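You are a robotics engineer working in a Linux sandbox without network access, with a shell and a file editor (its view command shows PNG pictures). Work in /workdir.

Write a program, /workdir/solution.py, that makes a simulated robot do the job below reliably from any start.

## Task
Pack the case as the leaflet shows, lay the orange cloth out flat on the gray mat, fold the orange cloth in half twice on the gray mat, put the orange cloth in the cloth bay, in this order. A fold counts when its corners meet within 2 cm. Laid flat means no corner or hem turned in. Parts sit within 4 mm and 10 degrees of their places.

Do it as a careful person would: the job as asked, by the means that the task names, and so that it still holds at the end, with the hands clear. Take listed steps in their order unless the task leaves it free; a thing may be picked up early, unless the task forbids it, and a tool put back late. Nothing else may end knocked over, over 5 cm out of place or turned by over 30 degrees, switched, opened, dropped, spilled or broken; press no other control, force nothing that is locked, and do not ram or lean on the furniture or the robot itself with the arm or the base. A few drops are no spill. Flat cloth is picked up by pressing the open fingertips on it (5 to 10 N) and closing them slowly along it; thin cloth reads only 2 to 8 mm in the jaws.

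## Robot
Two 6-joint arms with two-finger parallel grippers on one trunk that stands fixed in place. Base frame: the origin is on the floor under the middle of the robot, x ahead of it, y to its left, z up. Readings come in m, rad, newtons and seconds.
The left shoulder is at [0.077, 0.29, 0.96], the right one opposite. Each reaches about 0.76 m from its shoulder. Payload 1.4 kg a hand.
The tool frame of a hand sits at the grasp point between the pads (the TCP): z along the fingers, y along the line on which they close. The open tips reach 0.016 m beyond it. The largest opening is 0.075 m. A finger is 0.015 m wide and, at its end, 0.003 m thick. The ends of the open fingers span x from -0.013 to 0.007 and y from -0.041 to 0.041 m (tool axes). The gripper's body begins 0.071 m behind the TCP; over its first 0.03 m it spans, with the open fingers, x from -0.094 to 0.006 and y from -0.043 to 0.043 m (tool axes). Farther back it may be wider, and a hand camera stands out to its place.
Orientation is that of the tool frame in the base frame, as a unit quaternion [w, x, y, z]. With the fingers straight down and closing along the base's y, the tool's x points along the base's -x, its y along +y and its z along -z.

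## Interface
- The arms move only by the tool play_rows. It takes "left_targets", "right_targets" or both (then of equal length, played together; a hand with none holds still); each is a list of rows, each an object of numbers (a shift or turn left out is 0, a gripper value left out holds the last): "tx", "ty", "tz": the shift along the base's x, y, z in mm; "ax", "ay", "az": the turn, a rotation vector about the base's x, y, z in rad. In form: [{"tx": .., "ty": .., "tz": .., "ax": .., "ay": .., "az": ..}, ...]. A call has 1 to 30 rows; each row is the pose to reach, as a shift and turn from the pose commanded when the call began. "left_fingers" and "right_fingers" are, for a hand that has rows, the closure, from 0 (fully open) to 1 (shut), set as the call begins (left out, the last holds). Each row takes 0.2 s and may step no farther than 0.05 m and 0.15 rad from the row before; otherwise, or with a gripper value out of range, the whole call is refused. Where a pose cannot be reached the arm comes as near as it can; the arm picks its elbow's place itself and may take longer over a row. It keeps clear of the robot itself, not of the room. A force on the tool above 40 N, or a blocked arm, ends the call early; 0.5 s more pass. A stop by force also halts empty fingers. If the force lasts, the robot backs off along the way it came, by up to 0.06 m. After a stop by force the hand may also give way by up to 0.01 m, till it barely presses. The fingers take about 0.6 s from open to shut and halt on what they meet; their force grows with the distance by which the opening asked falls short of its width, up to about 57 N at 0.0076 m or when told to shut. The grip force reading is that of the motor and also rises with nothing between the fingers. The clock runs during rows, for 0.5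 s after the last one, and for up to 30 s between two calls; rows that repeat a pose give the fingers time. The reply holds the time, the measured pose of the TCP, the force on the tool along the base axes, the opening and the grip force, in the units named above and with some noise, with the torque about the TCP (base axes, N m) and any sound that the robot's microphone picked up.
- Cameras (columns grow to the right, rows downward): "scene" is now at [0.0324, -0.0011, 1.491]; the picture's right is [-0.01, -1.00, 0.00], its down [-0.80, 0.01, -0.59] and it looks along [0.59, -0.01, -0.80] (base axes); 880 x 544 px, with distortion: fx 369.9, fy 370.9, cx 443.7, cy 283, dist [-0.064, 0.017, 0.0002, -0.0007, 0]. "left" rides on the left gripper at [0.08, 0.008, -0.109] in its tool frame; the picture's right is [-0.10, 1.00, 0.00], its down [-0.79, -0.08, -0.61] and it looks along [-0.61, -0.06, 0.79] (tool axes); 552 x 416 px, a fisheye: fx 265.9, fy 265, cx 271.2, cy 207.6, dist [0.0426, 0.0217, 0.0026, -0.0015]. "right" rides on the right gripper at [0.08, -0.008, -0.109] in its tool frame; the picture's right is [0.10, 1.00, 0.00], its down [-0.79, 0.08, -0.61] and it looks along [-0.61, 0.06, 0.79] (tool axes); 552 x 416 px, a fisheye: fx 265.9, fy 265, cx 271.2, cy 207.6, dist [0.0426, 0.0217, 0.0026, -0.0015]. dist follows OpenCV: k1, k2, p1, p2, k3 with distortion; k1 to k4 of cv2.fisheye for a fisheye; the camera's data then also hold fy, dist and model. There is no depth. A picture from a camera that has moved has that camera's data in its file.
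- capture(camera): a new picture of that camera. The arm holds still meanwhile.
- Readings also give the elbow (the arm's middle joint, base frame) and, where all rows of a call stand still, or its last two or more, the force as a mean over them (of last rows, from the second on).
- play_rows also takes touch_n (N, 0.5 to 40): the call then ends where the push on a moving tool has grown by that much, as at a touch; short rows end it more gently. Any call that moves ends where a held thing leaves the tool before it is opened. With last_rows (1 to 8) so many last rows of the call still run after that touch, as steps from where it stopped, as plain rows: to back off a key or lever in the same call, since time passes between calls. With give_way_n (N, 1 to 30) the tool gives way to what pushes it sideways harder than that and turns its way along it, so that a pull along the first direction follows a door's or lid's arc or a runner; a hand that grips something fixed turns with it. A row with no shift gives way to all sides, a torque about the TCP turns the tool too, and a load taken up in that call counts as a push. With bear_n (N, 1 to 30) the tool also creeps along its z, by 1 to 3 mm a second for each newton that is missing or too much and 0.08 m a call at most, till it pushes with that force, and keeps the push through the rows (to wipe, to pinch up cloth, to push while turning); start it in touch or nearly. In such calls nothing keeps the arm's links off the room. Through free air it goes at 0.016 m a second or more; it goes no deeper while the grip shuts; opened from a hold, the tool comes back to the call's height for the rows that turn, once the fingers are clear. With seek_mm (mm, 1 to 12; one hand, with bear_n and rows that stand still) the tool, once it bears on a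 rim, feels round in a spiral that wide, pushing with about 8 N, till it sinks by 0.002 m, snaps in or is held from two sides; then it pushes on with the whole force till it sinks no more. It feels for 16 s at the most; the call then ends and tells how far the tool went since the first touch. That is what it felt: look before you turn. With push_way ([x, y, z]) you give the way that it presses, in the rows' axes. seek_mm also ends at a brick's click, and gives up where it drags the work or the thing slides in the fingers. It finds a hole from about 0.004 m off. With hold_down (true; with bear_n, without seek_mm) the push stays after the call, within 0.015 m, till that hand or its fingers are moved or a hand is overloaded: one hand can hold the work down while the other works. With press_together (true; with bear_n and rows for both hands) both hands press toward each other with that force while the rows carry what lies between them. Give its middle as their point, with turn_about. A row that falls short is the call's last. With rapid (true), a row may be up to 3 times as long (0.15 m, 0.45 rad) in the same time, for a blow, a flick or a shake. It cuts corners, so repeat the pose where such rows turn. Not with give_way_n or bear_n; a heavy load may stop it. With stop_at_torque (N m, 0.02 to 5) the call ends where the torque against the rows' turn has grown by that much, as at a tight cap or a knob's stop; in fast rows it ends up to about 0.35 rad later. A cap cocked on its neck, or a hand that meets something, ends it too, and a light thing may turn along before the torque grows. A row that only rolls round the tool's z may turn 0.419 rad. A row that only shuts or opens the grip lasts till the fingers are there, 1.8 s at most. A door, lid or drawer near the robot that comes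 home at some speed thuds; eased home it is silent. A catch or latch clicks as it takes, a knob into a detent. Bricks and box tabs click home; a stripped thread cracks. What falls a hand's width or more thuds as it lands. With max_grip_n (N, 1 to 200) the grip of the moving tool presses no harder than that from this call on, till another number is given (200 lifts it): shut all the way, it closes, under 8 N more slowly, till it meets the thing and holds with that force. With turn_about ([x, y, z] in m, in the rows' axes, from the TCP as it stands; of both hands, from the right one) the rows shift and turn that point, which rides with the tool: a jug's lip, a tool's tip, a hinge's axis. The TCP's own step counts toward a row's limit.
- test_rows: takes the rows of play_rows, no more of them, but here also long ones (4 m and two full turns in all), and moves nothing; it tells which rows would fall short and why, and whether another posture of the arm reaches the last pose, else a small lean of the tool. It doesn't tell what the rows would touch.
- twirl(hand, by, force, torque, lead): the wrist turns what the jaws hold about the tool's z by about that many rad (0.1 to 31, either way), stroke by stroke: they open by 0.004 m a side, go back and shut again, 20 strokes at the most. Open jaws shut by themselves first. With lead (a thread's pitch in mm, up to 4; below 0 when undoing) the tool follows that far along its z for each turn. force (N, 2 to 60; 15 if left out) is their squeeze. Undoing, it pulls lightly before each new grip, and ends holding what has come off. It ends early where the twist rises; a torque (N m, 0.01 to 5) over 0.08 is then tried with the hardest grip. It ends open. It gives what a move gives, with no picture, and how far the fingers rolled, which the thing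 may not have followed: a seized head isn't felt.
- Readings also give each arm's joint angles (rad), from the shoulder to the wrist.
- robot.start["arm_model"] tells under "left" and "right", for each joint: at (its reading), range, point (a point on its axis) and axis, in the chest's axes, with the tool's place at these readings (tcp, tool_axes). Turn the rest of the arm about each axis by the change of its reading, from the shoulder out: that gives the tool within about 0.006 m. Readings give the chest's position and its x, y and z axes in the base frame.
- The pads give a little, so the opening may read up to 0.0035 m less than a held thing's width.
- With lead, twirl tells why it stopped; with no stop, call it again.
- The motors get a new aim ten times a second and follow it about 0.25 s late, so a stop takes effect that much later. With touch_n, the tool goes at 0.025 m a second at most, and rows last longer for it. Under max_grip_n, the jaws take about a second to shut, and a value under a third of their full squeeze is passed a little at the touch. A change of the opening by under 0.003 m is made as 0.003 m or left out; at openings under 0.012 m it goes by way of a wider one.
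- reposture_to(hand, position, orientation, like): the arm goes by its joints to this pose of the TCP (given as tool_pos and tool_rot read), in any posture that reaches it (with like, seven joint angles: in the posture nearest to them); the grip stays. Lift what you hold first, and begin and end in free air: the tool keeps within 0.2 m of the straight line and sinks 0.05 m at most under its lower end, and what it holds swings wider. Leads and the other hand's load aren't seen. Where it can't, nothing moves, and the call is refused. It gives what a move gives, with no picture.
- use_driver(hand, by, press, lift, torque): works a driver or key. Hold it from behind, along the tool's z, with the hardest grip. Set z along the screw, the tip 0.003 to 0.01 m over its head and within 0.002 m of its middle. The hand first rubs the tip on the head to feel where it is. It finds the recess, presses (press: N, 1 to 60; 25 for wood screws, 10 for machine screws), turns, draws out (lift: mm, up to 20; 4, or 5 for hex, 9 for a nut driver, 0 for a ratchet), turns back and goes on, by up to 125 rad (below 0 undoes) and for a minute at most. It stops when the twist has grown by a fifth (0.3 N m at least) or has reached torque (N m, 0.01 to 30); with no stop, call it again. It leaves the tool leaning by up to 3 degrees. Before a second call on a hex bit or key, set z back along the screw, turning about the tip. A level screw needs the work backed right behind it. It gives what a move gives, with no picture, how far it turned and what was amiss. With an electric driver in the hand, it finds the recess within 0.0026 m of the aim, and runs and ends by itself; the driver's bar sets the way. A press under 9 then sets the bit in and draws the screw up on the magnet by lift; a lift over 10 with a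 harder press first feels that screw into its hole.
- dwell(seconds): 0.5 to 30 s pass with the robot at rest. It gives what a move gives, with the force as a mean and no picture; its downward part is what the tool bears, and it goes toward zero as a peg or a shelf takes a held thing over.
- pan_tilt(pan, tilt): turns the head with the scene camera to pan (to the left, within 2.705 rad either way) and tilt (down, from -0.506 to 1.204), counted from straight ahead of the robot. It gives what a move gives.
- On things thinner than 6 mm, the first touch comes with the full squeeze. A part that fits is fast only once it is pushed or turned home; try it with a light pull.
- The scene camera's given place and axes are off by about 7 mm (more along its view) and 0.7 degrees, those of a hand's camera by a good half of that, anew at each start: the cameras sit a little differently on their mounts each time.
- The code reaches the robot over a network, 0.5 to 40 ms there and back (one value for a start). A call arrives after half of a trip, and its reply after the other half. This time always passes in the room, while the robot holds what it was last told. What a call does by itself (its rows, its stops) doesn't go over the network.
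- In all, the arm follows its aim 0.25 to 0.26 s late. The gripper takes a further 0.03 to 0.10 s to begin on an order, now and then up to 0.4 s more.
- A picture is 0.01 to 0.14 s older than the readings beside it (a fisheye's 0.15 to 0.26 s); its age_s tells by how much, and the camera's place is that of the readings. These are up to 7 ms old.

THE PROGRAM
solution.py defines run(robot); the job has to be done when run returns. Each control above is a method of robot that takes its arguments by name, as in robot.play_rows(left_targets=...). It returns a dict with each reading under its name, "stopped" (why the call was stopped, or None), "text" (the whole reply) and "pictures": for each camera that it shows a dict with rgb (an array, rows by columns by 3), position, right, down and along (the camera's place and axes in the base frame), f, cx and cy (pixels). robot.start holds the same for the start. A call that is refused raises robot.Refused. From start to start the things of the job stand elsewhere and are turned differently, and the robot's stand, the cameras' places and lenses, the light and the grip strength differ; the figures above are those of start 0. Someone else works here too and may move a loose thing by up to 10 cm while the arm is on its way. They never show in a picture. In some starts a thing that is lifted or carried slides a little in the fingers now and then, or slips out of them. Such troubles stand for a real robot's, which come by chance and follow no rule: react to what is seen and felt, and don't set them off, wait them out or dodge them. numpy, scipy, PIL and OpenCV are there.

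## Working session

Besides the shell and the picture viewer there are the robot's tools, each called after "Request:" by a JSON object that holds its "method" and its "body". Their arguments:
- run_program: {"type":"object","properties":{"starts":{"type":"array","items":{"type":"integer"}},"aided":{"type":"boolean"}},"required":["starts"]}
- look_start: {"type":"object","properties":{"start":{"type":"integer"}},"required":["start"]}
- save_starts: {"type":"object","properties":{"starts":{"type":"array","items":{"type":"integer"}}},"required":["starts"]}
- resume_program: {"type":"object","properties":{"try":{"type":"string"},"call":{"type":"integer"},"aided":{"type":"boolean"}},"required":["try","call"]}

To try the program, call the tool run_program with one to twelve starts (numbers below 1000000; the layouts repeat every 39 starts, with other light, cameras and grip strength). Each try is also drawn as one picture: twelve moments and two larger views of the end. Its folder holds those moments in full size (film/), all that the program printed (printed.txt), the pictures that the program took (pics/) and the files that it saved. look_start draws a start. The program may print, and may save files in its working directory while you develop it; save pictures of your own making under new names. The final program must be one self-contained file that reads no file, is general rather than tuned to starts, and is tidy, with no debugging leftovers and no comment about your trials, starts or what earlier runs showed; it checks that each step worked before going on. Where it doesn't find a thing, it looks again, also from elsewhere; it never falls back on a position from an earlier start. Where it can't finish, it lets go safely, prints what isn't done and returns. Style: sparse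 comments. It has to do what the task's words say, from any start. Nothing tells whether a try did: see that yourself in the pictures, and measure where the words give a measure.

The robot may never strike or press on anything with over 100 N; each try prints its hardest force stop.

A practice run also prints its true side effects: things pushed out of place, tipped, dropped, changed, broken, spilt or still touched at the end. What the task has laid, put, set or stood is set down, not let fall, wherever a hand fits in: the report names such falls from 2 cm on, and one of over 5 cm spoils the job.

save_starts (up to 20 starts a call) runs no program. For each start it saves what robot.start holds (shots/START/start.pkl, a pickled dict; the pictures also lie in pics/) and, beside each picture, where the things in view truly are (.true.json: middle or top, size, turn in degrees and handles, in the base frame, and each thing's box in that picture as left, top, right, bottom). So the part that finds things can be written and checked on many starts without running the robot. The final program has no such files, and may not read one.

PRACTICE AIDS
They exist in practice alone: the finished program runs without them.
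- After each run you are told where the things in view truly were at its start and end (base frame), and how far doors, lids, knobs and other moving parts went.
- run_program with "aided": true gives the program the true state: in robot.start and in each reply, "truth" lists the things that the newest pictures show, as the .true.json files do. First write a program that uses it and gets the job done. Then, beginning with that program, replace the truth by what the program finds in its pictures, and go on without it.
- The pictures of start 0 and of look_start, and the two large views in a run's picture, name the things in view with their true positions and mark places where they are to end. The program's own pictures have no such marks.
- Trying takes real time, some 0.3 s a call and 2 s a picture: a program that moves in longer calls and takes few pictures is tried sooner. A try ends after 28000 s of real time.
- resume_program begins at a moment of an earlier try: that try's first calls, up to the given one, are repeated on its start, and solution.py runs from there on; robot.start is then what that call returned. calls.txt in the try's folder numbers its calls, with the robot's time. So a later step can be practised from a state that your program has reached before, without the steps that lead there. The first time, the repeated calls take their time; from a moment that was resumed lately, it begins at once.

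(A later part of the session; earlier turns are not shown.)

Request:
{"method": "run_program", "body": {"starts": [11,25,8,2,3,5,6,9,10,12,13,15], "aided": true}}

```text
start 11: the program ran to its end; ended at 318 s after 180 calls; force stops 0; side effects: none; picture: runs/052_start11/film.png
truly, at the start (base frame, m): splicing block middle [0.434, -0.67, 0.755], turned 62.0 degrees; leader roll middle [0.207, -0.484, 0.757], turned 75.0 degrees; leader roll middle [0.252, -0.6, 0.756], turned 1.0 degrees; splicing roll middle [0.301, -0.478, 0.757], turned 39.0 degrees; head brush middle [0.297, -0.68, 0.775], turned 38.0 degrees; oil bottle middle [0.369, -0.494, 0.786], turned 21.0 degrees; head cleaner bottle middle [0.481, -0.498, 0.787], turned -90.0 degrees; swab tube middle [0.492, -0.585, 0.788], turned 2.0 degrees; orange cloth middle [0.332, 0.11, 0.757], its own corners [[0.339, 0.215, 0.741], [0.339, 0.137, 0.74], [0.395, -0.011, 0.741], [0.249, 0.132, 0.741]], 31% lying open; gray mat top [0.345, -0.01, 0.74], turned -90.0 degrees; cloth bay top [0.408, -0.332, 0.753], turned -90.0 degrees; case board middle [0.345, -0.41, 0.744], turned -90.0 degrees; tape care case middle [0.345, -0.332, 0.774], turned -90.0 degrees; case leaflet middle [0.664, -0.058, 0.873], turned -84.0 degrees
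truly, at the end (base frame, m): splicing block middle [0.434, -0.67, 0.755], turned 62.0 degrees; leader roll middle [0.207, -0.484, 0.757], turned 75.0 degrees; leader roll middle [0.252, -0.6, 0.756], turned 1.0 degrees; splicing roll middle [0.301, -0.478, 0.757], turned 39.0 degrees; head brush middle [0.297, -0.68, 0.775], turned 38.0 degrees; oil bottle middle [0.369, -0.494, 0.786], turned 21.0 degrees; head cleaner bottle middle [0.481, -0.498, 0.787], turned -90.0 degrees; swab tube middle [0.492, -0.585, 0.788], turned 2.0 degrees; orange cloth middle [0.41, -0.324, 0.758], its own corners [[0.352, -0.265, 0.766], [0.348, -0.258, 0.76], [0.343, -0.258, 0.757], [0.354, -0.255, 0.755]], 25% lying open; gray mat top [0.345, -0.01, 0.74], turned -90.0 degrees; cloth bay top [0.408, -0.332, 0.753], turned -90.0 degrees; case board middle [0.345, -0.41, 0.744], turned -90.0 degrees; tape care case middle [0.345, -0.332, 0.774], turned -90.0 degrees

start 25: the program ran to its end; ended at 449 s after 256 calls; force stops 0; side effects: none; picture: runs/052_start25/film.png
truly, at the start (base frame, m): splicing block middle [0.272, -0.514, 0.761], turned -84.0 degrees; leader roll middle [0.357, -0.382, 0.757], turned -90.0 degrees; leader roll middle [0.277, -0.382, 0.757], turned -90.0 degrees; splicing roll middle [0.529, -0.564, 0.748], turned 121.0 degrees; head brush middle [0.449, -0.543, 0.775], turned -135.0 degrees; oil bottle middle [0.253, -0.44, 0.786], turned -144.0 degrees; head cleaner bottle middle [0.441, -0.448, 0.787], turned 106.0 degrees; swab tube middle [0.535, -0.444, 0.788], turned -155.0 degrees; orange cloth middle [0.438, 0.186, 0.755], its own corners [[0.419, 0.274, 0.741], [0.448, 0.202, 0.741], [0.51, 0.105, 0.741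], [0.345, 0.15, 0.741]], 27% lying open; gray mat top [0.395, 0.09, 0.74], turned -90.0 degrees; cloth bay top [0.458, -0.232, 0.753], turned -90.0 degrees; tape care case middle [0.395, -0.232, 0.774], turned -90.0 degrees; case board middle [0.395, -0.31, 0.744], turned -90.0 degrees; case leaflet middle [0.709, -0.094, 0.873], turned -101.0 degrees
truly, at the end (base frame, m): splicing block middle [0.272, -0.514, 0.761], turned -84.0 degrees; leader roll middle [0.357, -0.382, 0.757], turned -90.0 degrees; leader roll middle [0.277, -0.382, 0.757], turned -90.0 degrees; splicing roll middle [0.529, -0.564, 0.748], turned 121.0 degrees; head brush middle [0.449, -0.543, 0.775], turned -135.0 degrees; oil bottle middle [0.253, -0.44, 0.786], turned -144.0 degrees; head cleaner bottle middle [0.441, -0.448, 0.787], turned 106.0 degrees; swab tube middle [0.535, -0.444, 0.788], turned -155.0 degrees; orange cloth middle [0.459, -0.226, 0.756], its own corners [[0.401, -0.156, 0.754], [0.398, -0.169, 0.755], [0.396, -0.155, 0.756], [0.403, -0.156, 0.756]], 26% lying open; gray mat top [0.395, 0.09, 0.74], turned -90.0 degrees; cloth bay top [0.458, -0.232, 0.753], turned -90.0 degrees
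Trying again: the lower layer stayed behind
The fold is not true; starting over.

start 8: the program ran to its end; ended at 535 s after 280 calls; force stops 0; side effects: none; picture: runs/052_start8/film.png
truly, at the start (base frame, m): splicing block middle [0.353, -0.403, 0.763], turned -85.0 degrees; leader roll middle [0.307, -0.282, 0.757], turned -90.0 degrees; leader roll middle [0.209, -0.29, 0.757], turned -173.0 degrees; splicing roll middle [0.416, -0.377, 0.757], turned -11.0 degrees; head brush middle [0.304, -0.408, 0.775], turned 63.0 degrees; oil bottle middle [0.299, -0.477, 0.777], turned -165.0 degrees; head cleaner bottle middle [0.487, -0.463, 0.778], turned 113.0 degrees; swab tube middle [0.404, -0.467, 0.779], turned -71.0 degrees; orange cloth middle [0.301, 0.241, 0.758], its own corners [[0.289, 0.354, 0.742], [0.305, 0.265, 0.741], [0.369, 0.173, 0.741], [0.227, 0.194, 0.741]], 23% lying open; gray mat top [0.345, 0.19, 0.74], turned -90.0 degrees; cloth bay top [0.408, -0.132, 0.753], turned -90.0 degrees; case board middle [0.345, -0.21, 0.744], turned -90.0 degrees; tape care case middle [0.345, -0.132, 0.774], turned -90.0 degrees; case leaflet middle [0.667, -0.024, 0.873], turned -80.0 degrees; blue t-shirt middle [0.635, -0.396, 0.775], its own corners (two of the hem, then the upper outer ends) [[0.63, -0.477, 0.742], [0.612, -0.401, 0.741], [0.733, -0.38, 0.741], [0.562, -0.457, 0.743]], the middle of its top edge [0.688, -0.304, 0.742], 17% lying open
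truly, at the end (base frame, m): splicing block middle [0.353, -0.403, 0.763], turned -85.0 degrees; leader roll middle [0.307, -0.282, 0.757], turned -90.0 degrees; leader roll middle [0.209, -0.29, 0.757], turned -173.0 degrees; splicing roll middle [0.416, -0.377, 0.757], turned -11.0 degrees; head brush middle [0.304, -0.408, 0.775], turned 63.0 degrees; oil bottle middle [0.299, -0.477, 0.777], turned -165.0 degrees; head cleaner bottle middle [0.487, -0.463, 0.778], turned 113.0 degrees; swab tube middle [0.404, -0.467, 0.779], turned -71.0 degrees; orange cloth middle [0.381, 0.152, 0.742], its own corners [[0.262, 0.286, 0.741], [0.506, 0.286, 0.741], [0.514, 0.02, 0.741], [0.258, 0.024, 0.752]], 95% lying open; gray mat top [0.345, 0.19, 0.74], turned -90.0 degrees; cloth bay top [0.408, -0.132, 0.753], turned -90.0 degrees; tape care case middle [0.345, -0.132, 0.774], turned -90.0 degrees; case board middle [0.345, -0.21, 0.744], turned -90.0 degrees; case leaflet middle [0.667, -0.024, 0.873], turned -80.0 degrees
Trying again: the lower layer stayed behind
The fold is not true; starting over.

start 2: the program ran to its end; ended at 599 s after 331 calls; force stops 0; side effects: none; picture: runs/052_start2/film.png
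truly, at the start (base frame, m): splicing block middle [0.448, -0.397, 0.764], turned -48.0 degrees; leader roll middle [0.485, -0.504, 0.748], turned -138.0 degrees; leader roll middle [0.38, -0.495, 0.748], turned 165.0 degrees; splicing roll middle [0.307, -0.44, 0.757], turned -14.0 degrees; head brush middle [0.379, -0.392, 0.784], turned 73.0 degrees; oil bottle middle [0.32, -0.354, 0.786], turned 80.0 degrees; head cleaner bottle middle [0.461, -0.328, 0.787], turned -90.0 degrees; swab tube middle [0.235, -0.524, 0.779], turned -110.0 degrees; orange cloth middle [0.361, 0.221, 0.756], its own corners [[0.362, 0.337, 0.741], [0.387, 0.263, 0.741], [0.438, 0.139, 0.741], [0.259, 0.183, 0.741]], 30% lying open; gray mat top [0.345, 0.14, 0.74], turned -90.0 degrees; cloth bay top [0.408, -0.182, 0.753], turned -90.0 degrees; tape care case middle [0.345, -0.182, 0.774], turned -90.0 degrees; case board middle [0.345, -0.26, 0.744], turned -90.0 degrees; case leaflet middle [0.683, 0.076, 0.873], turned -77.0 degrees
truly, at the end (base frame, m): splicing block middle [0.448, -0.397, 0.764], turned -48.0 degrees; leader roll middle [0.485, -0.504, 0.748], turned -138.0 degrees; leader roll middle [0.38, -0.495, 0.748], turned 165.0 degrees; splicing roll middle [0.307, -0.44, 0.757], turned -14.0 degrees; head brush middle [0.379, -0.392, 0.784], turned 73.0 degrees; oil bottle middle [0.32, -0.354, 0.786], turned 80.0 degrees; head cleaner bottle middle [0.461, -0.328, 0.787], turned -90.0 degrees; swab tube middle [0.235, -0.524, 0.779], turned -110.0 degrees; orange cloth middle [0.297, 0.097, 0.749], its own corners [[0.212, -0.032, 0.741], [0.362, 0.098, 0.741], [0.249, 0.231, 0.778], [0.393, 0.099, 0.756]], 39% lying open; gray mat top [0.345, 0.14,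 0.74], turned -90.0 degrees; cloth bay top [0.408, -0.182, 0.753], turned -90.0 degrees; tape care case middle [0.345, -0.182, 0.774], turned -90.0 degrees; case board middle [0.345, -0.26, 0.744], turned -90.0 degrees; case leaflet middle [0.683, 0.076, 0.873], turned -77.0 degrees
Trying again: the lower layer stayed behind
The fold is not true; starting over.

start 3: the program ran to its end; ended at 344 s after 182 calls; force stops 0; side effects: none; picture: runs/052_start3/film.png
truly, at the start (base frame, m): splicing block middle [0.323, -0.416, 0.764], turned 90.0 degrees; leader roll middle [0.268, -0.556, 0.748], turned -142.0 degrees; leader roll middle [0.523, -0.379, 0.757], turned 112.0 degrees; splicing roll middle [0.547, -0.539, 0.748], turned -173.0 degrees; head brush middle [0.456, -0.412, 0.784], turned 61.0 degrees; oil bottle middle [0.259, -0.397, 0.786], turned 119.0 degrees; head cleaner bottle middle [0.523, -0.471, 0.787], turned 88.0 degrees; swab tube middle [0.363, -0.564, 0.779], turned 91.0 degrees; orange cloth middle [0.419, 0.144, 0.754], its own corners [[0.42, 0.259, 0.741], [0.439, 0.182, 0.741], [0.5, 0.057, 0.741], [0.34, 0.143, 0.741]], 28% lying open; gray mat top [0.395, 0.09, 0.74], turned -90.0 degrees; cloth bay top [0.458, -0.232, 0.753], turned -90.0 degrees; case board middle [0.395, -0.31, 0.744], turned -90.0 degrees; tape care case middle [0.395, -0.232, 0.774], turned -90.0 degrees
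truly, at the end (base frame, m): splicing block middle [0.323, -0.416, 0.764], turned 90.0 degrees; leader roll middle [0.268, -0.556, 0.748], turned -142.0 degrees; leader roll middle [0.523, -0.379, 0.757], turned 112.0 degrees; splicing roll middle [0.547, -0.539, 0.748], turned -173.0 degrees; head brush middle [0.456, -0.412, 0.784], turned 61.0 degrees; oil bottle middle [0.259, -0.397, 0.786], turned 119.0 degrees; head cleaner bottle middle [0.523, -0.471, 0.787], turned 88.0 degrees; swab tube middle [0.363, -0.564, 0.779], turned 91.0 degrees; orange cloth middle [0.464, -0.233, 0.757], its own corners [[0.399, -0.168, 0.754], [0.414, -0.176, 0.765], [0.409, -0.165, 0.762], [0.401, -0.17, 0.756]], 25% lying open; gray mat top [0.395, 0.09, 0.74], turned -90.0 degrees; cloth bay top [0.458, -0.232, 0.753], turned -90.0 degrees; case board middle [0.395, -0.31, 0.744], turned -90.0 degrees

start 5: the program ran to its end; ended at 611 s after 335 calls; force stops 0; side effects: none; picture: runs/052_start5/film.png
truly, at the start (base frame, m): splicing block middle [0.297, -0.424, 0.764], turned -122.0 degrees; leader roll middle [0.59, -0.581, 0.748], turned -115.0 degrees; leader roll middle [0.375, -0.556, 0.748], turned 123.0 degrees; splicing roll middle [0.364, -0.395, 0.757], turned 157.0 degrees; head brush middle [0.59, -0.471, 0.784], turned -99.0 degrees; oil bottle middle [0.426, -0.437, 0.786], turned -115.0 degrees; head cleaner bottle middle [0.569, -0.403, 0.787], turned -25.0 degrees; swab tube middle [0.465, -0.574, 0.779], turned 88.0 degrees; orange cloth middle [0.483, 0.159, 0.753], its own corners [[0.488, 0.264, 0.741], [0.492, 0.185, 0.74], [0.518, 0.064, 0.741], [0.391, 0.153, 0.74]], 28% lying open; gray mat top [0.445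, 0.09, 0.74], turned -90.0 degrees; cloth bay top [0.508, -0.232, 0.753], turned -90.0 degrees; case board middle [0.445, -0.31, 0.744], turned -90.0 degrees; tape care case middle [0.445, -0.232, 0.774], turned -90.0 degrees
truly, at the end (base frame, m): splicing block middle [0.297, -0.424, 0.764], turned -122.0 degrees; leader roll middle [0.59, -0.581, 0.748], turned -115.0 degrees; leader roll middle [0.375, -0.556, 0.748], turned 123.0 degrees; splicing roll middle [0.364, -0.395, 0.757], turned 157.0 degrees; head brush middle [0.59, -0.471, 0.784], turned -99.0 degrees; oil bottle middle [0.426, -0.437, 0.786], turned -115.0 degrees; head cleaner bottle middle [0.569, -0.403, 0.787], turned -25.0 degrees; swab tube middle [0.465, -0.574, 0.779], turned 88.0 degrees; orange cloth middle [0.451, 0.068, 0.743], its own corners [[0.557, -0.051, 0.746], [0.551, 0.161, 0.741], [0.317, 0.185, 0.741], [0.336, -0.069, 0.745]], 82% lying open; gray mat top [0.445, 0.09, 0.74], turned -90.0 degrees; cloth bay top [0.508, -0.232, 0.753], turned -90.0 degrees; tape care case middle [0.445, -0.232, 0.774], turned -90.0 degrees; case board middle [0.445, -0.31, 0.744], turned -90.0 degrees
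Trying again: the cloth was not pinched

start 6: the program ran to its end; ended at 466 s after 257 calls; force stops 1, the hardest at 40 N; side effects: none; picture: runs/052_start6/film.png
truly, at the start (base frame, m): splicing block middle [0.253, -0.384, 0.764], turned -163.0 degrees; leader roll middle [0.263, -0.578, 0.748], turned -25.0 degrees; leader roll middle [0.364, -0.57, 0.748], turned -159.0 degrees; splicing roll middle [0.536, -0.4, 0.757], turned 122.0 degrees; head brush middle [0.448, -0.585, 0.775], turned 120.0 degrees; oil bottle middle [0.404, -0.463, 0.786], turned -113.0 degrees; head cleaner bottle middle [0.503, -0.544, 0.778], turned 130.0 degrees; swab tube middle [0.324, -0.455, 0.788], turned 171.0 degrees; orange cloth middle [0.33, 0.126, 0.756], its own corners [[0.322, 0.25, 0.741], [0.338, 0.147, 0.741], [0.403, 0.054, 0.741], [0.244, 0.099, 0.74]], 26% lying open; gray mat top [0.395, 0.09, 0.74], turned -90.0 degrees; cloth bay top [0.458, -0.232, 0.753], turned -90.0 degrees; tape care case middle [0.395, -0.232, 0.774], turned -90.0 degrees; case board middle [0.395, -0.31, 0.744], turned -90.0 degrees
truly, at the end (base frame, m): splicing block middle [0.253, -0.384, 0.764], turned -163.0 degrees; leader roll middle [0.263, -0.578, 0.748], turned -25.0 degrees; leader roll middle [0.364, -0.57, 0.748], turned -159.0 degrees; splicing roll middle [0.536, -0.4, 0.757], turned 122.0 degrees; head brush middle [0.448, -0.585, 0.775], turned 120.0 degrees; oil bottle middle [0.404, -0.463, 0.786], turned -113.0 degrees; head cleaner bottle middle [0.503, -0.544, 0.778], turned 130.0 degrees; swab tube middle [0.324, -0.455, 0.788], turned 171.0 degrees; orange cloth middle [0.465, -0.221, 0.757], its own corners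 [[0.402, -0.157, 0.754], [0.413, -0.15, 0.759], [0.414, -0.145, 0.759], [0.403, -0.158, 0.756]], 25% lying open; gray mat top [0.395, 0.09, 0.74], turned -90.0 degrees; cloth bay top [0.458, -0.232, 0.753], turned -90.0 degrees; case board middle [0.395, -0.31, 0.744], turned -90.0 degrees
Trying again: the cloth was not pinched

start 9: the program ran to its end; ended at 370 s after 192 calls; force stops 0; side effects: none; picture: runs/052_start9/film.png
truly, at the start (base frame, m): splicing block middle [0.489, -0.558, 0.755], turned -77.0 degrees; leader roll middle [0.381, -0.564, 0.748], turned 41.0 degrees; leader roll middle [0.272, -0.558, 0.748], turned 138.0 degrees; splicing roll middle [0.47, -0.383, 0.757], turned 163.0 degrees; head brush middle [0.35, -0.387, 0.784], turned -105.0 degrees; oil bottle middle [0.209, -0.446, 0.786], turned -150.0 degrees; head cleaner bottle middle [0.294, -0.384, 0.787], turned 141.0 degrees; swab tube middle [0.309, -0.463, 0.788], turned 141.0 degrees; orange cloth middle [0.372, 0.218, 0.756], its own corners [[0.36, 0.32, 0.741], [0.374, 0.24, 0.74], [0.439, 0.13, 0.741], [0.285, 0.199, 0.741]], 27% lying open; gray mat top [0.345, 0.09, 0.74], turned -90.0 degrees; cloth bay top [0.408, -0.232, 0.753], turned -90.0 degrees; tape care case middle [0.345, -0.232, 0.774], turned -90.0 degrees; case board middle [0.345, -0.31, 0.744], turned -90.0 degrees; case leaflet middle [0.654, -0.079, 0.873], turned -87.0 degrees
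truly, at the end (base frame, m): splicing block middle [0.489, -0.558, 0.755], turned -77.0 degrees; leader roll middle [0.381, -0.564, 0.748], turned 41.0 degrees; leader roll middle [0.272, -0.558, 0.748], turned 138.0 degrees; splicing roll middle [0.47, -0.383, 0.757], turned 163.0 degrees; head brush middle [0.35, -0.387, 0.784], turned -105.0 degrees; oil bottle middle [0.209, -0.446, 0.786], turned -150.0 degrees; head cleaner bottle middle [0.294, -0.384, 0.787], turned 141.0 degrees; swab tube middle [0.309, -0.463, 0.788], turned 141.0 degrees; orange cloth middle [0.409, -0.223, 0.757], its own corners [[0.347, -0.154, 0.754], [0.345, -0.165, 0.759], [0.345, -0.154, 0.759], [0.353, -0.154, 0.757]], 26% lying open; gray mat top [0.345, 0.09, 0.74], turned -90.0 degrees; cloth bay top [0.408, -0.232, 0.753], turned -90.0 degrees; case board middle [0.345, -0.31, 0.744], turned -90.0 degrees; tape care case middle [0.345, -0.232, 0.774], turned -90.0 degrees

start 10: the program ran to its end; ended at 580 s after 316 calls; force stops 0; side effects: none; picture: runs/052_start10/film.png
truly, at the start (base frame, m): splicing block middle [0.281, -0.46, 0.764], turned 0.0 degrees; leader roll middle [0.431, -0.379, 0.757], turned 7.0 degrees; leader roll middle [0.346, -0.383, 0.757], turned -125.0 degrees; splicing roll middle [0.528, -0.412, 0.757], turned 89.0 degrees; head brush middle [0.487, -0.362, 0.784], turned 162.0 degrees; oil bottle middle [0.314, -0.545, 0.777], turned 132.0 degrees; head cleaner bottle middle [0.486, -0.548, 0.778], turned 30.0 degrees; swab tube middle [0.389, -0.555, 0.779], turned -140.0 degrees; orange cloth middle [0.354, 0.154, 0.755], its own corners [[0.346, 0.254, 0.741], [0.366, 0.173, 0.741], [0.411, 0.068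, 0.741], [0.278, 0.156, 0.741]], 27% lying open; gray mat top [0.395, 0.09, 0.74], turned -90.0 degrees; cloth bay top [0.458, -0.232, 0.753], turned -90.0 degrees; tape care case middle [0.395, -0.232, 0.774], turned -90.0 degrees; case board middle [0.395, -0.31, 0.744], turned -90.0 degrees
truly, at the end (base frame, m): splicing block middle [0.281, -0.46, 0.764], turned 0.0 degrees; leader roll middle [0.431, -0.379, 0.757], turned 7.0 degrees; leader roll middle [0.346, -0.383, 0.757], turned -125.0 degrees; splicing roll middle [0.528, -0.412, 0.757], turned 89.0 degrees; head brush middle [0.487, -0.362, 0.784], turned 162.0 degrees; oil bottle middle [0.314, -0.545, 0.777], turned 132.0 degrees; head cleaner bottle middle [0.486, -0.548, 0.778], turned 30.0 degrees; swab tube middle [0.389, -0.555, 0.779], turned -140.0 degrees; orange cloth middle [0.383, 0.072, 0.743], its own corners [[0.509, -0.011, 0.741], [0.26, -0.065, 0.741], [0.247, 0.2, 0.741], [0.506, 0.208, 0.741]], 93% lying open; gray mat top [0.395, 0.09, 0.74], turned -90.0 degrees; cloth bay top [0.458, -0.232, 0.753], turned -90.0 degrees; tape care case middle [0.395, -0.232, 0.774], turned -90.0 degrees; case board middle [0.395, -0.31, 0.744], turned -90.0 degrees; case leaflet middle [0.684, -0.175, 0.873], turned -90.0 degrees
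The fold is not true; starting over.

start 12: the program ran to its end; ended at 319 s after 170 calls; force stops 0; side effects: none; picture: runs/052_start12/film.png
truly, at the start (base frame, m): splicing block middle [0.504, -0.57, 0.755], turned -23.0 degrees; leader roll middle [0.275, -0.577, 0.748], turned 87.0 degrees; leader roll middle [0.277, -0.382, 0.757], turned -90.0 degrees; splicing roll middle [0.275, -0.452, 0.757], turned 13.0 degrees; head brush middle [0.405, -0.396, 0.784], turned -63.0 degrees; oil bottle middle [0.543, -0.462, 0.786], turned 142.0 degrees; head cleaner bottle middle [0.341, -0.408, 0.787], turned 49.0 degrees; swab tube middle [0.427, -0.571, 0.779], turned -154.0 degrees; orange cloth middle [0.366, 0.144, 0.755], its own corners [[0.359, 0.244, 0.741], [0.369, 0.162, 0.74], [0.434, 0.044, 0.741], [0.264, 0.13, 0.74]], 30% lying open; gray mat top [0.395, 0.09, 0.74], turned -90.0 degrees; cloth bay top [0.458, -0.232, 0.753], turned -90.0 degrees; case board middle [0.395, -0.31, 0.744], turned -90.0 degrees; tape care case middle [0.395, -0.232, 0.774], turned -90.0 degrees
truly, at the end (base frame, m): splicing block middle [0.504, -0.57, 0.755], turned -23.0 degrees; leader roll middle [0.275, -0.577, 0.748], turned 87.0 degrees; leader roll middle [0.231, -0.442, 0.756], turned -89.0 degrees; splicing roll middle [0.268, -0.469, 0.757], turned 24.0 degrees; head brush middle [0.301, -0.549, 0.75], turned 27.0 degrees; oil bottle middle [0.543, -0.462, 0.786], turned 142.0 degrees; head cleaner bottle middle [0.298, -0.49, 0.787], turned 72.0 degrees; swab tube middle [0.412, -0.588, 0.779], turned -150.0 degrees; orange cloth middle [0.464, -0.228, 0.753], its own corners [[0.414, -0.145, 0.751], [0.406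, -0.171, 0.754], [0.408, -0.154, 0.754], [0.416, -0.156, 0.752]], 26% lying open; gray mat top [0.395, 0.09, 0.74], turned -90.0 degrees; cloth bay top [0.419, -0.436, 0.753], turned -131.0 degrees; tape care case middle [0.371, -0.394, 0.774], turned -131.0 degrees; case board middle [0.395, -0.31, 0.744], turned -90.0 degrees

start 13: the program ran to its end; ended at 314 s after 173 calls; force stops 0; side effects: none; picture: runs/052_start13/film.png
truly, at the start (base frame, m): splicing block middle [0.442, -0.532, 0.764], turned -129.0 degrees; leader roll middle [0.248, -0.596, 0.748], turned 151.0 degrees; leader roll middle [0.277, -0.432, 0.757], turned -90.0 degrees; splicing roll middle [0.369, -0.494, 0.757], turned 75.0 degrees; head brush middle [0.418, -0.608, 0.775], turned 169.0 degrees; oil bottle middle [0.427, -0.45, 0.786], turned -118.0 degrees; head cleaner bottle middle [0.507, -0.458, 0.787], turned -138.0 degrees; swab tube middle [0.528, -0.543, 0.788], turned -147.0 degrees; orange cloth middle [0.39, 0.133, 0.754], its own corners [[0.371, 0.233, 0.741], [0.394, 0.155, 0.741], [0.455, 0.025, 0.741], [0.306, 0.094, 0.741]], 26% lying open; gray mat top [0.395, 0.04, 0.74], turned -90.0 degrees; cloth bay top [0.458, -0.282, 0.753], turned -90.0 degrees; case board middle [0.395, -0.36, 0.744], turned -90.0 degrees; tape care case middle [0.395, -0.282, 0.774], turned -90.0 degrees
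truly, at the end (base frame, m): splicing block middle [0.442, -0.532, 0.764], turned -129.0 degrees; leader roll middle [0.248, -0.596, 0.748], turned 151.0 degrees; leader roll middle [0.277, -0.432, 0.757], turned -90.0 degrees; splicing roll middle [0.369, -0.494, 0.757], turned 75.0 degrees; head brush middle [0.418, -0.608, 0.775], turned 169.0 degrees; oil bottle middle [0.427, -0.45, 0.786], turned -118.0 degrees; head cleaner bottle middle [0.507, -0.458, 0.787], turned -138.0 degrees; swab tube middle [0.528, -0.543, 0.788], turned -147.0 degrees; orange cloth middle [0.455, -0.28, 0.757], its own corners [[0.386, -0.22, 0.754], [0.391, -0.223, 0.76], [0.394, -0.21, 0.76], [0.388, -0.221, 0.755]], 26% lying open; gray mat top [0.395, 0.04, 0.74], turned -90.0 degrees; cloth bay top [0.458, -0.282, 0.753], turned -90.0 degrees; case board middle [0.395, -0.36, 0.744], turned -90.0 degrees; tape care case middle [0.395, -0.282, 0.774], turned -90.0 degrees

start 15: the program ran to its end; ended at 349 s after 182 calls; force stops 0; side effects: none; picture: runs/052_start15/film.png
truly, at the start (base frame, m): splicing block middle [0.488, -0.519, 0.755], turned -82.0 degrees; leader roll middle [0.292, -0.405, 0.757], turned -110.0 degrees; leader roll middle [0.277, -0.332, 0.757], turned -90.0 degrees; splicing roll middle [0.382, -0.423, 0.757], turned 76.0 degrees; head brush middle [0.442, -0.478, 0.775], turned 1.0 degrees; oil bottle middle [0.482, -0.41, 0.786], turned 18.0 degrees; head cleaner bottle middle [0.394, -0.328, 0.787], turned 145.0 degrees; swab tube middle [0.534, -0.385, 0.788], turned 112.0 degrees; orange cloth middle [0.442, 0.168, 0.754], its own corners [[0.425, 0.264, 0.741], [0.451, 0.187, 0.74], [0.512, 0.07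, 0.741], [0.343, 0.125, 0.741]], 29% lying open; gray mat top [0.395, 0.14, 0.74], turned -90.0 degrees; cloth bay top [0.458, -0.182, 0.753], turned -90.0 degrees; tape care case middle [0.395, -0.182, 0.774], turned -90.0 degrees; case board middle [0.395, -0.26, 0.744], turned -90.0 degrees; case leaflet middle [0.716, 0.026, 0.873], turned -83.0 degrees
truly, at the end (base frame, m): splicing block middle [0.488, -0.519, 0.755], turned -82.0 degrees; leader roll middle [0.292, -0.405, 0.757], turned -110.0 degrees; leader roll middle [0.277, -0.332, 0.757], turned -90.0 degrees; splicing roll middle [0.382, -0.423, 0.757], turned 76.0 degrees; head brush middle [0.442, -0.478, 0.775], turned 1.0 degrees; oil bottle middle [0.482, -0.41, 0.786], turned 18.0 degrees; head cleaner bottle middle [0.394, -0.328, 0.787], turned 145.0 degrees; swab tube middle [0.534, -0.385, 0.788], turned 112.0 degrees; orange cloth middle [0.456, -0.179, 0.756], its own corners [[0.398, -0.108, 0.754], [0.395, -0.121, 0.759], [0.394, -0.107, 0.758], [0.403, -0.109, 0.757]], 26% lying open; gray mat top [0.395, 0.14, 0.74], turned -90.0 degrees; cloth bay top [0.458, -0.182, 0.753], turned -90.0 degrees
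```

```bash
cd /workdir; ls; wc -l src/*.py; ls runs | tail -30
```

```text
__pycache__
caps.py
dev.py
devtail.py
e_tmp.py
ed.py
f1.py
f1b.py
f2.sh
fl.sh
ft.py
ft.sh
isheet.py
last.sh
mk.sh
ol.py
osheet.py
pics
py.sh
rel.py
rsheet.py
runs
sheet.py
shots
solution.py
src
st.py
st2.py
start0
sv.sh
tr.py
truth.py
v
   248 src/a_geom.py
   268 src/b_edges.py
   423 src/c_arm.py
   131 src/d_parts.py
   168 src/e_find.py
   157 src/f_plan.py
   427 src/g_pack.py
   185 src/h_pinch.py
   153 src/i_outline.py
   223 src/j_cloth.py
   228 src/k_spread.py
   221 src/l_fold.py
    24 src/m_main.py
  2856 total
050_start41
050_start42
050_start45
050_start48
050_start49
050_start51
051_start0
051_start1
051_start11
051_start14
051_start19
051_start25
051_start32
051_start33
051_start35
051_start4
051_start7
051_start8
052_start10
052_start11
052_start12
052_start13
052_start15
052_start2
052_start25
052_start3
052_start5
052_start6
052_start8
052_start9
```

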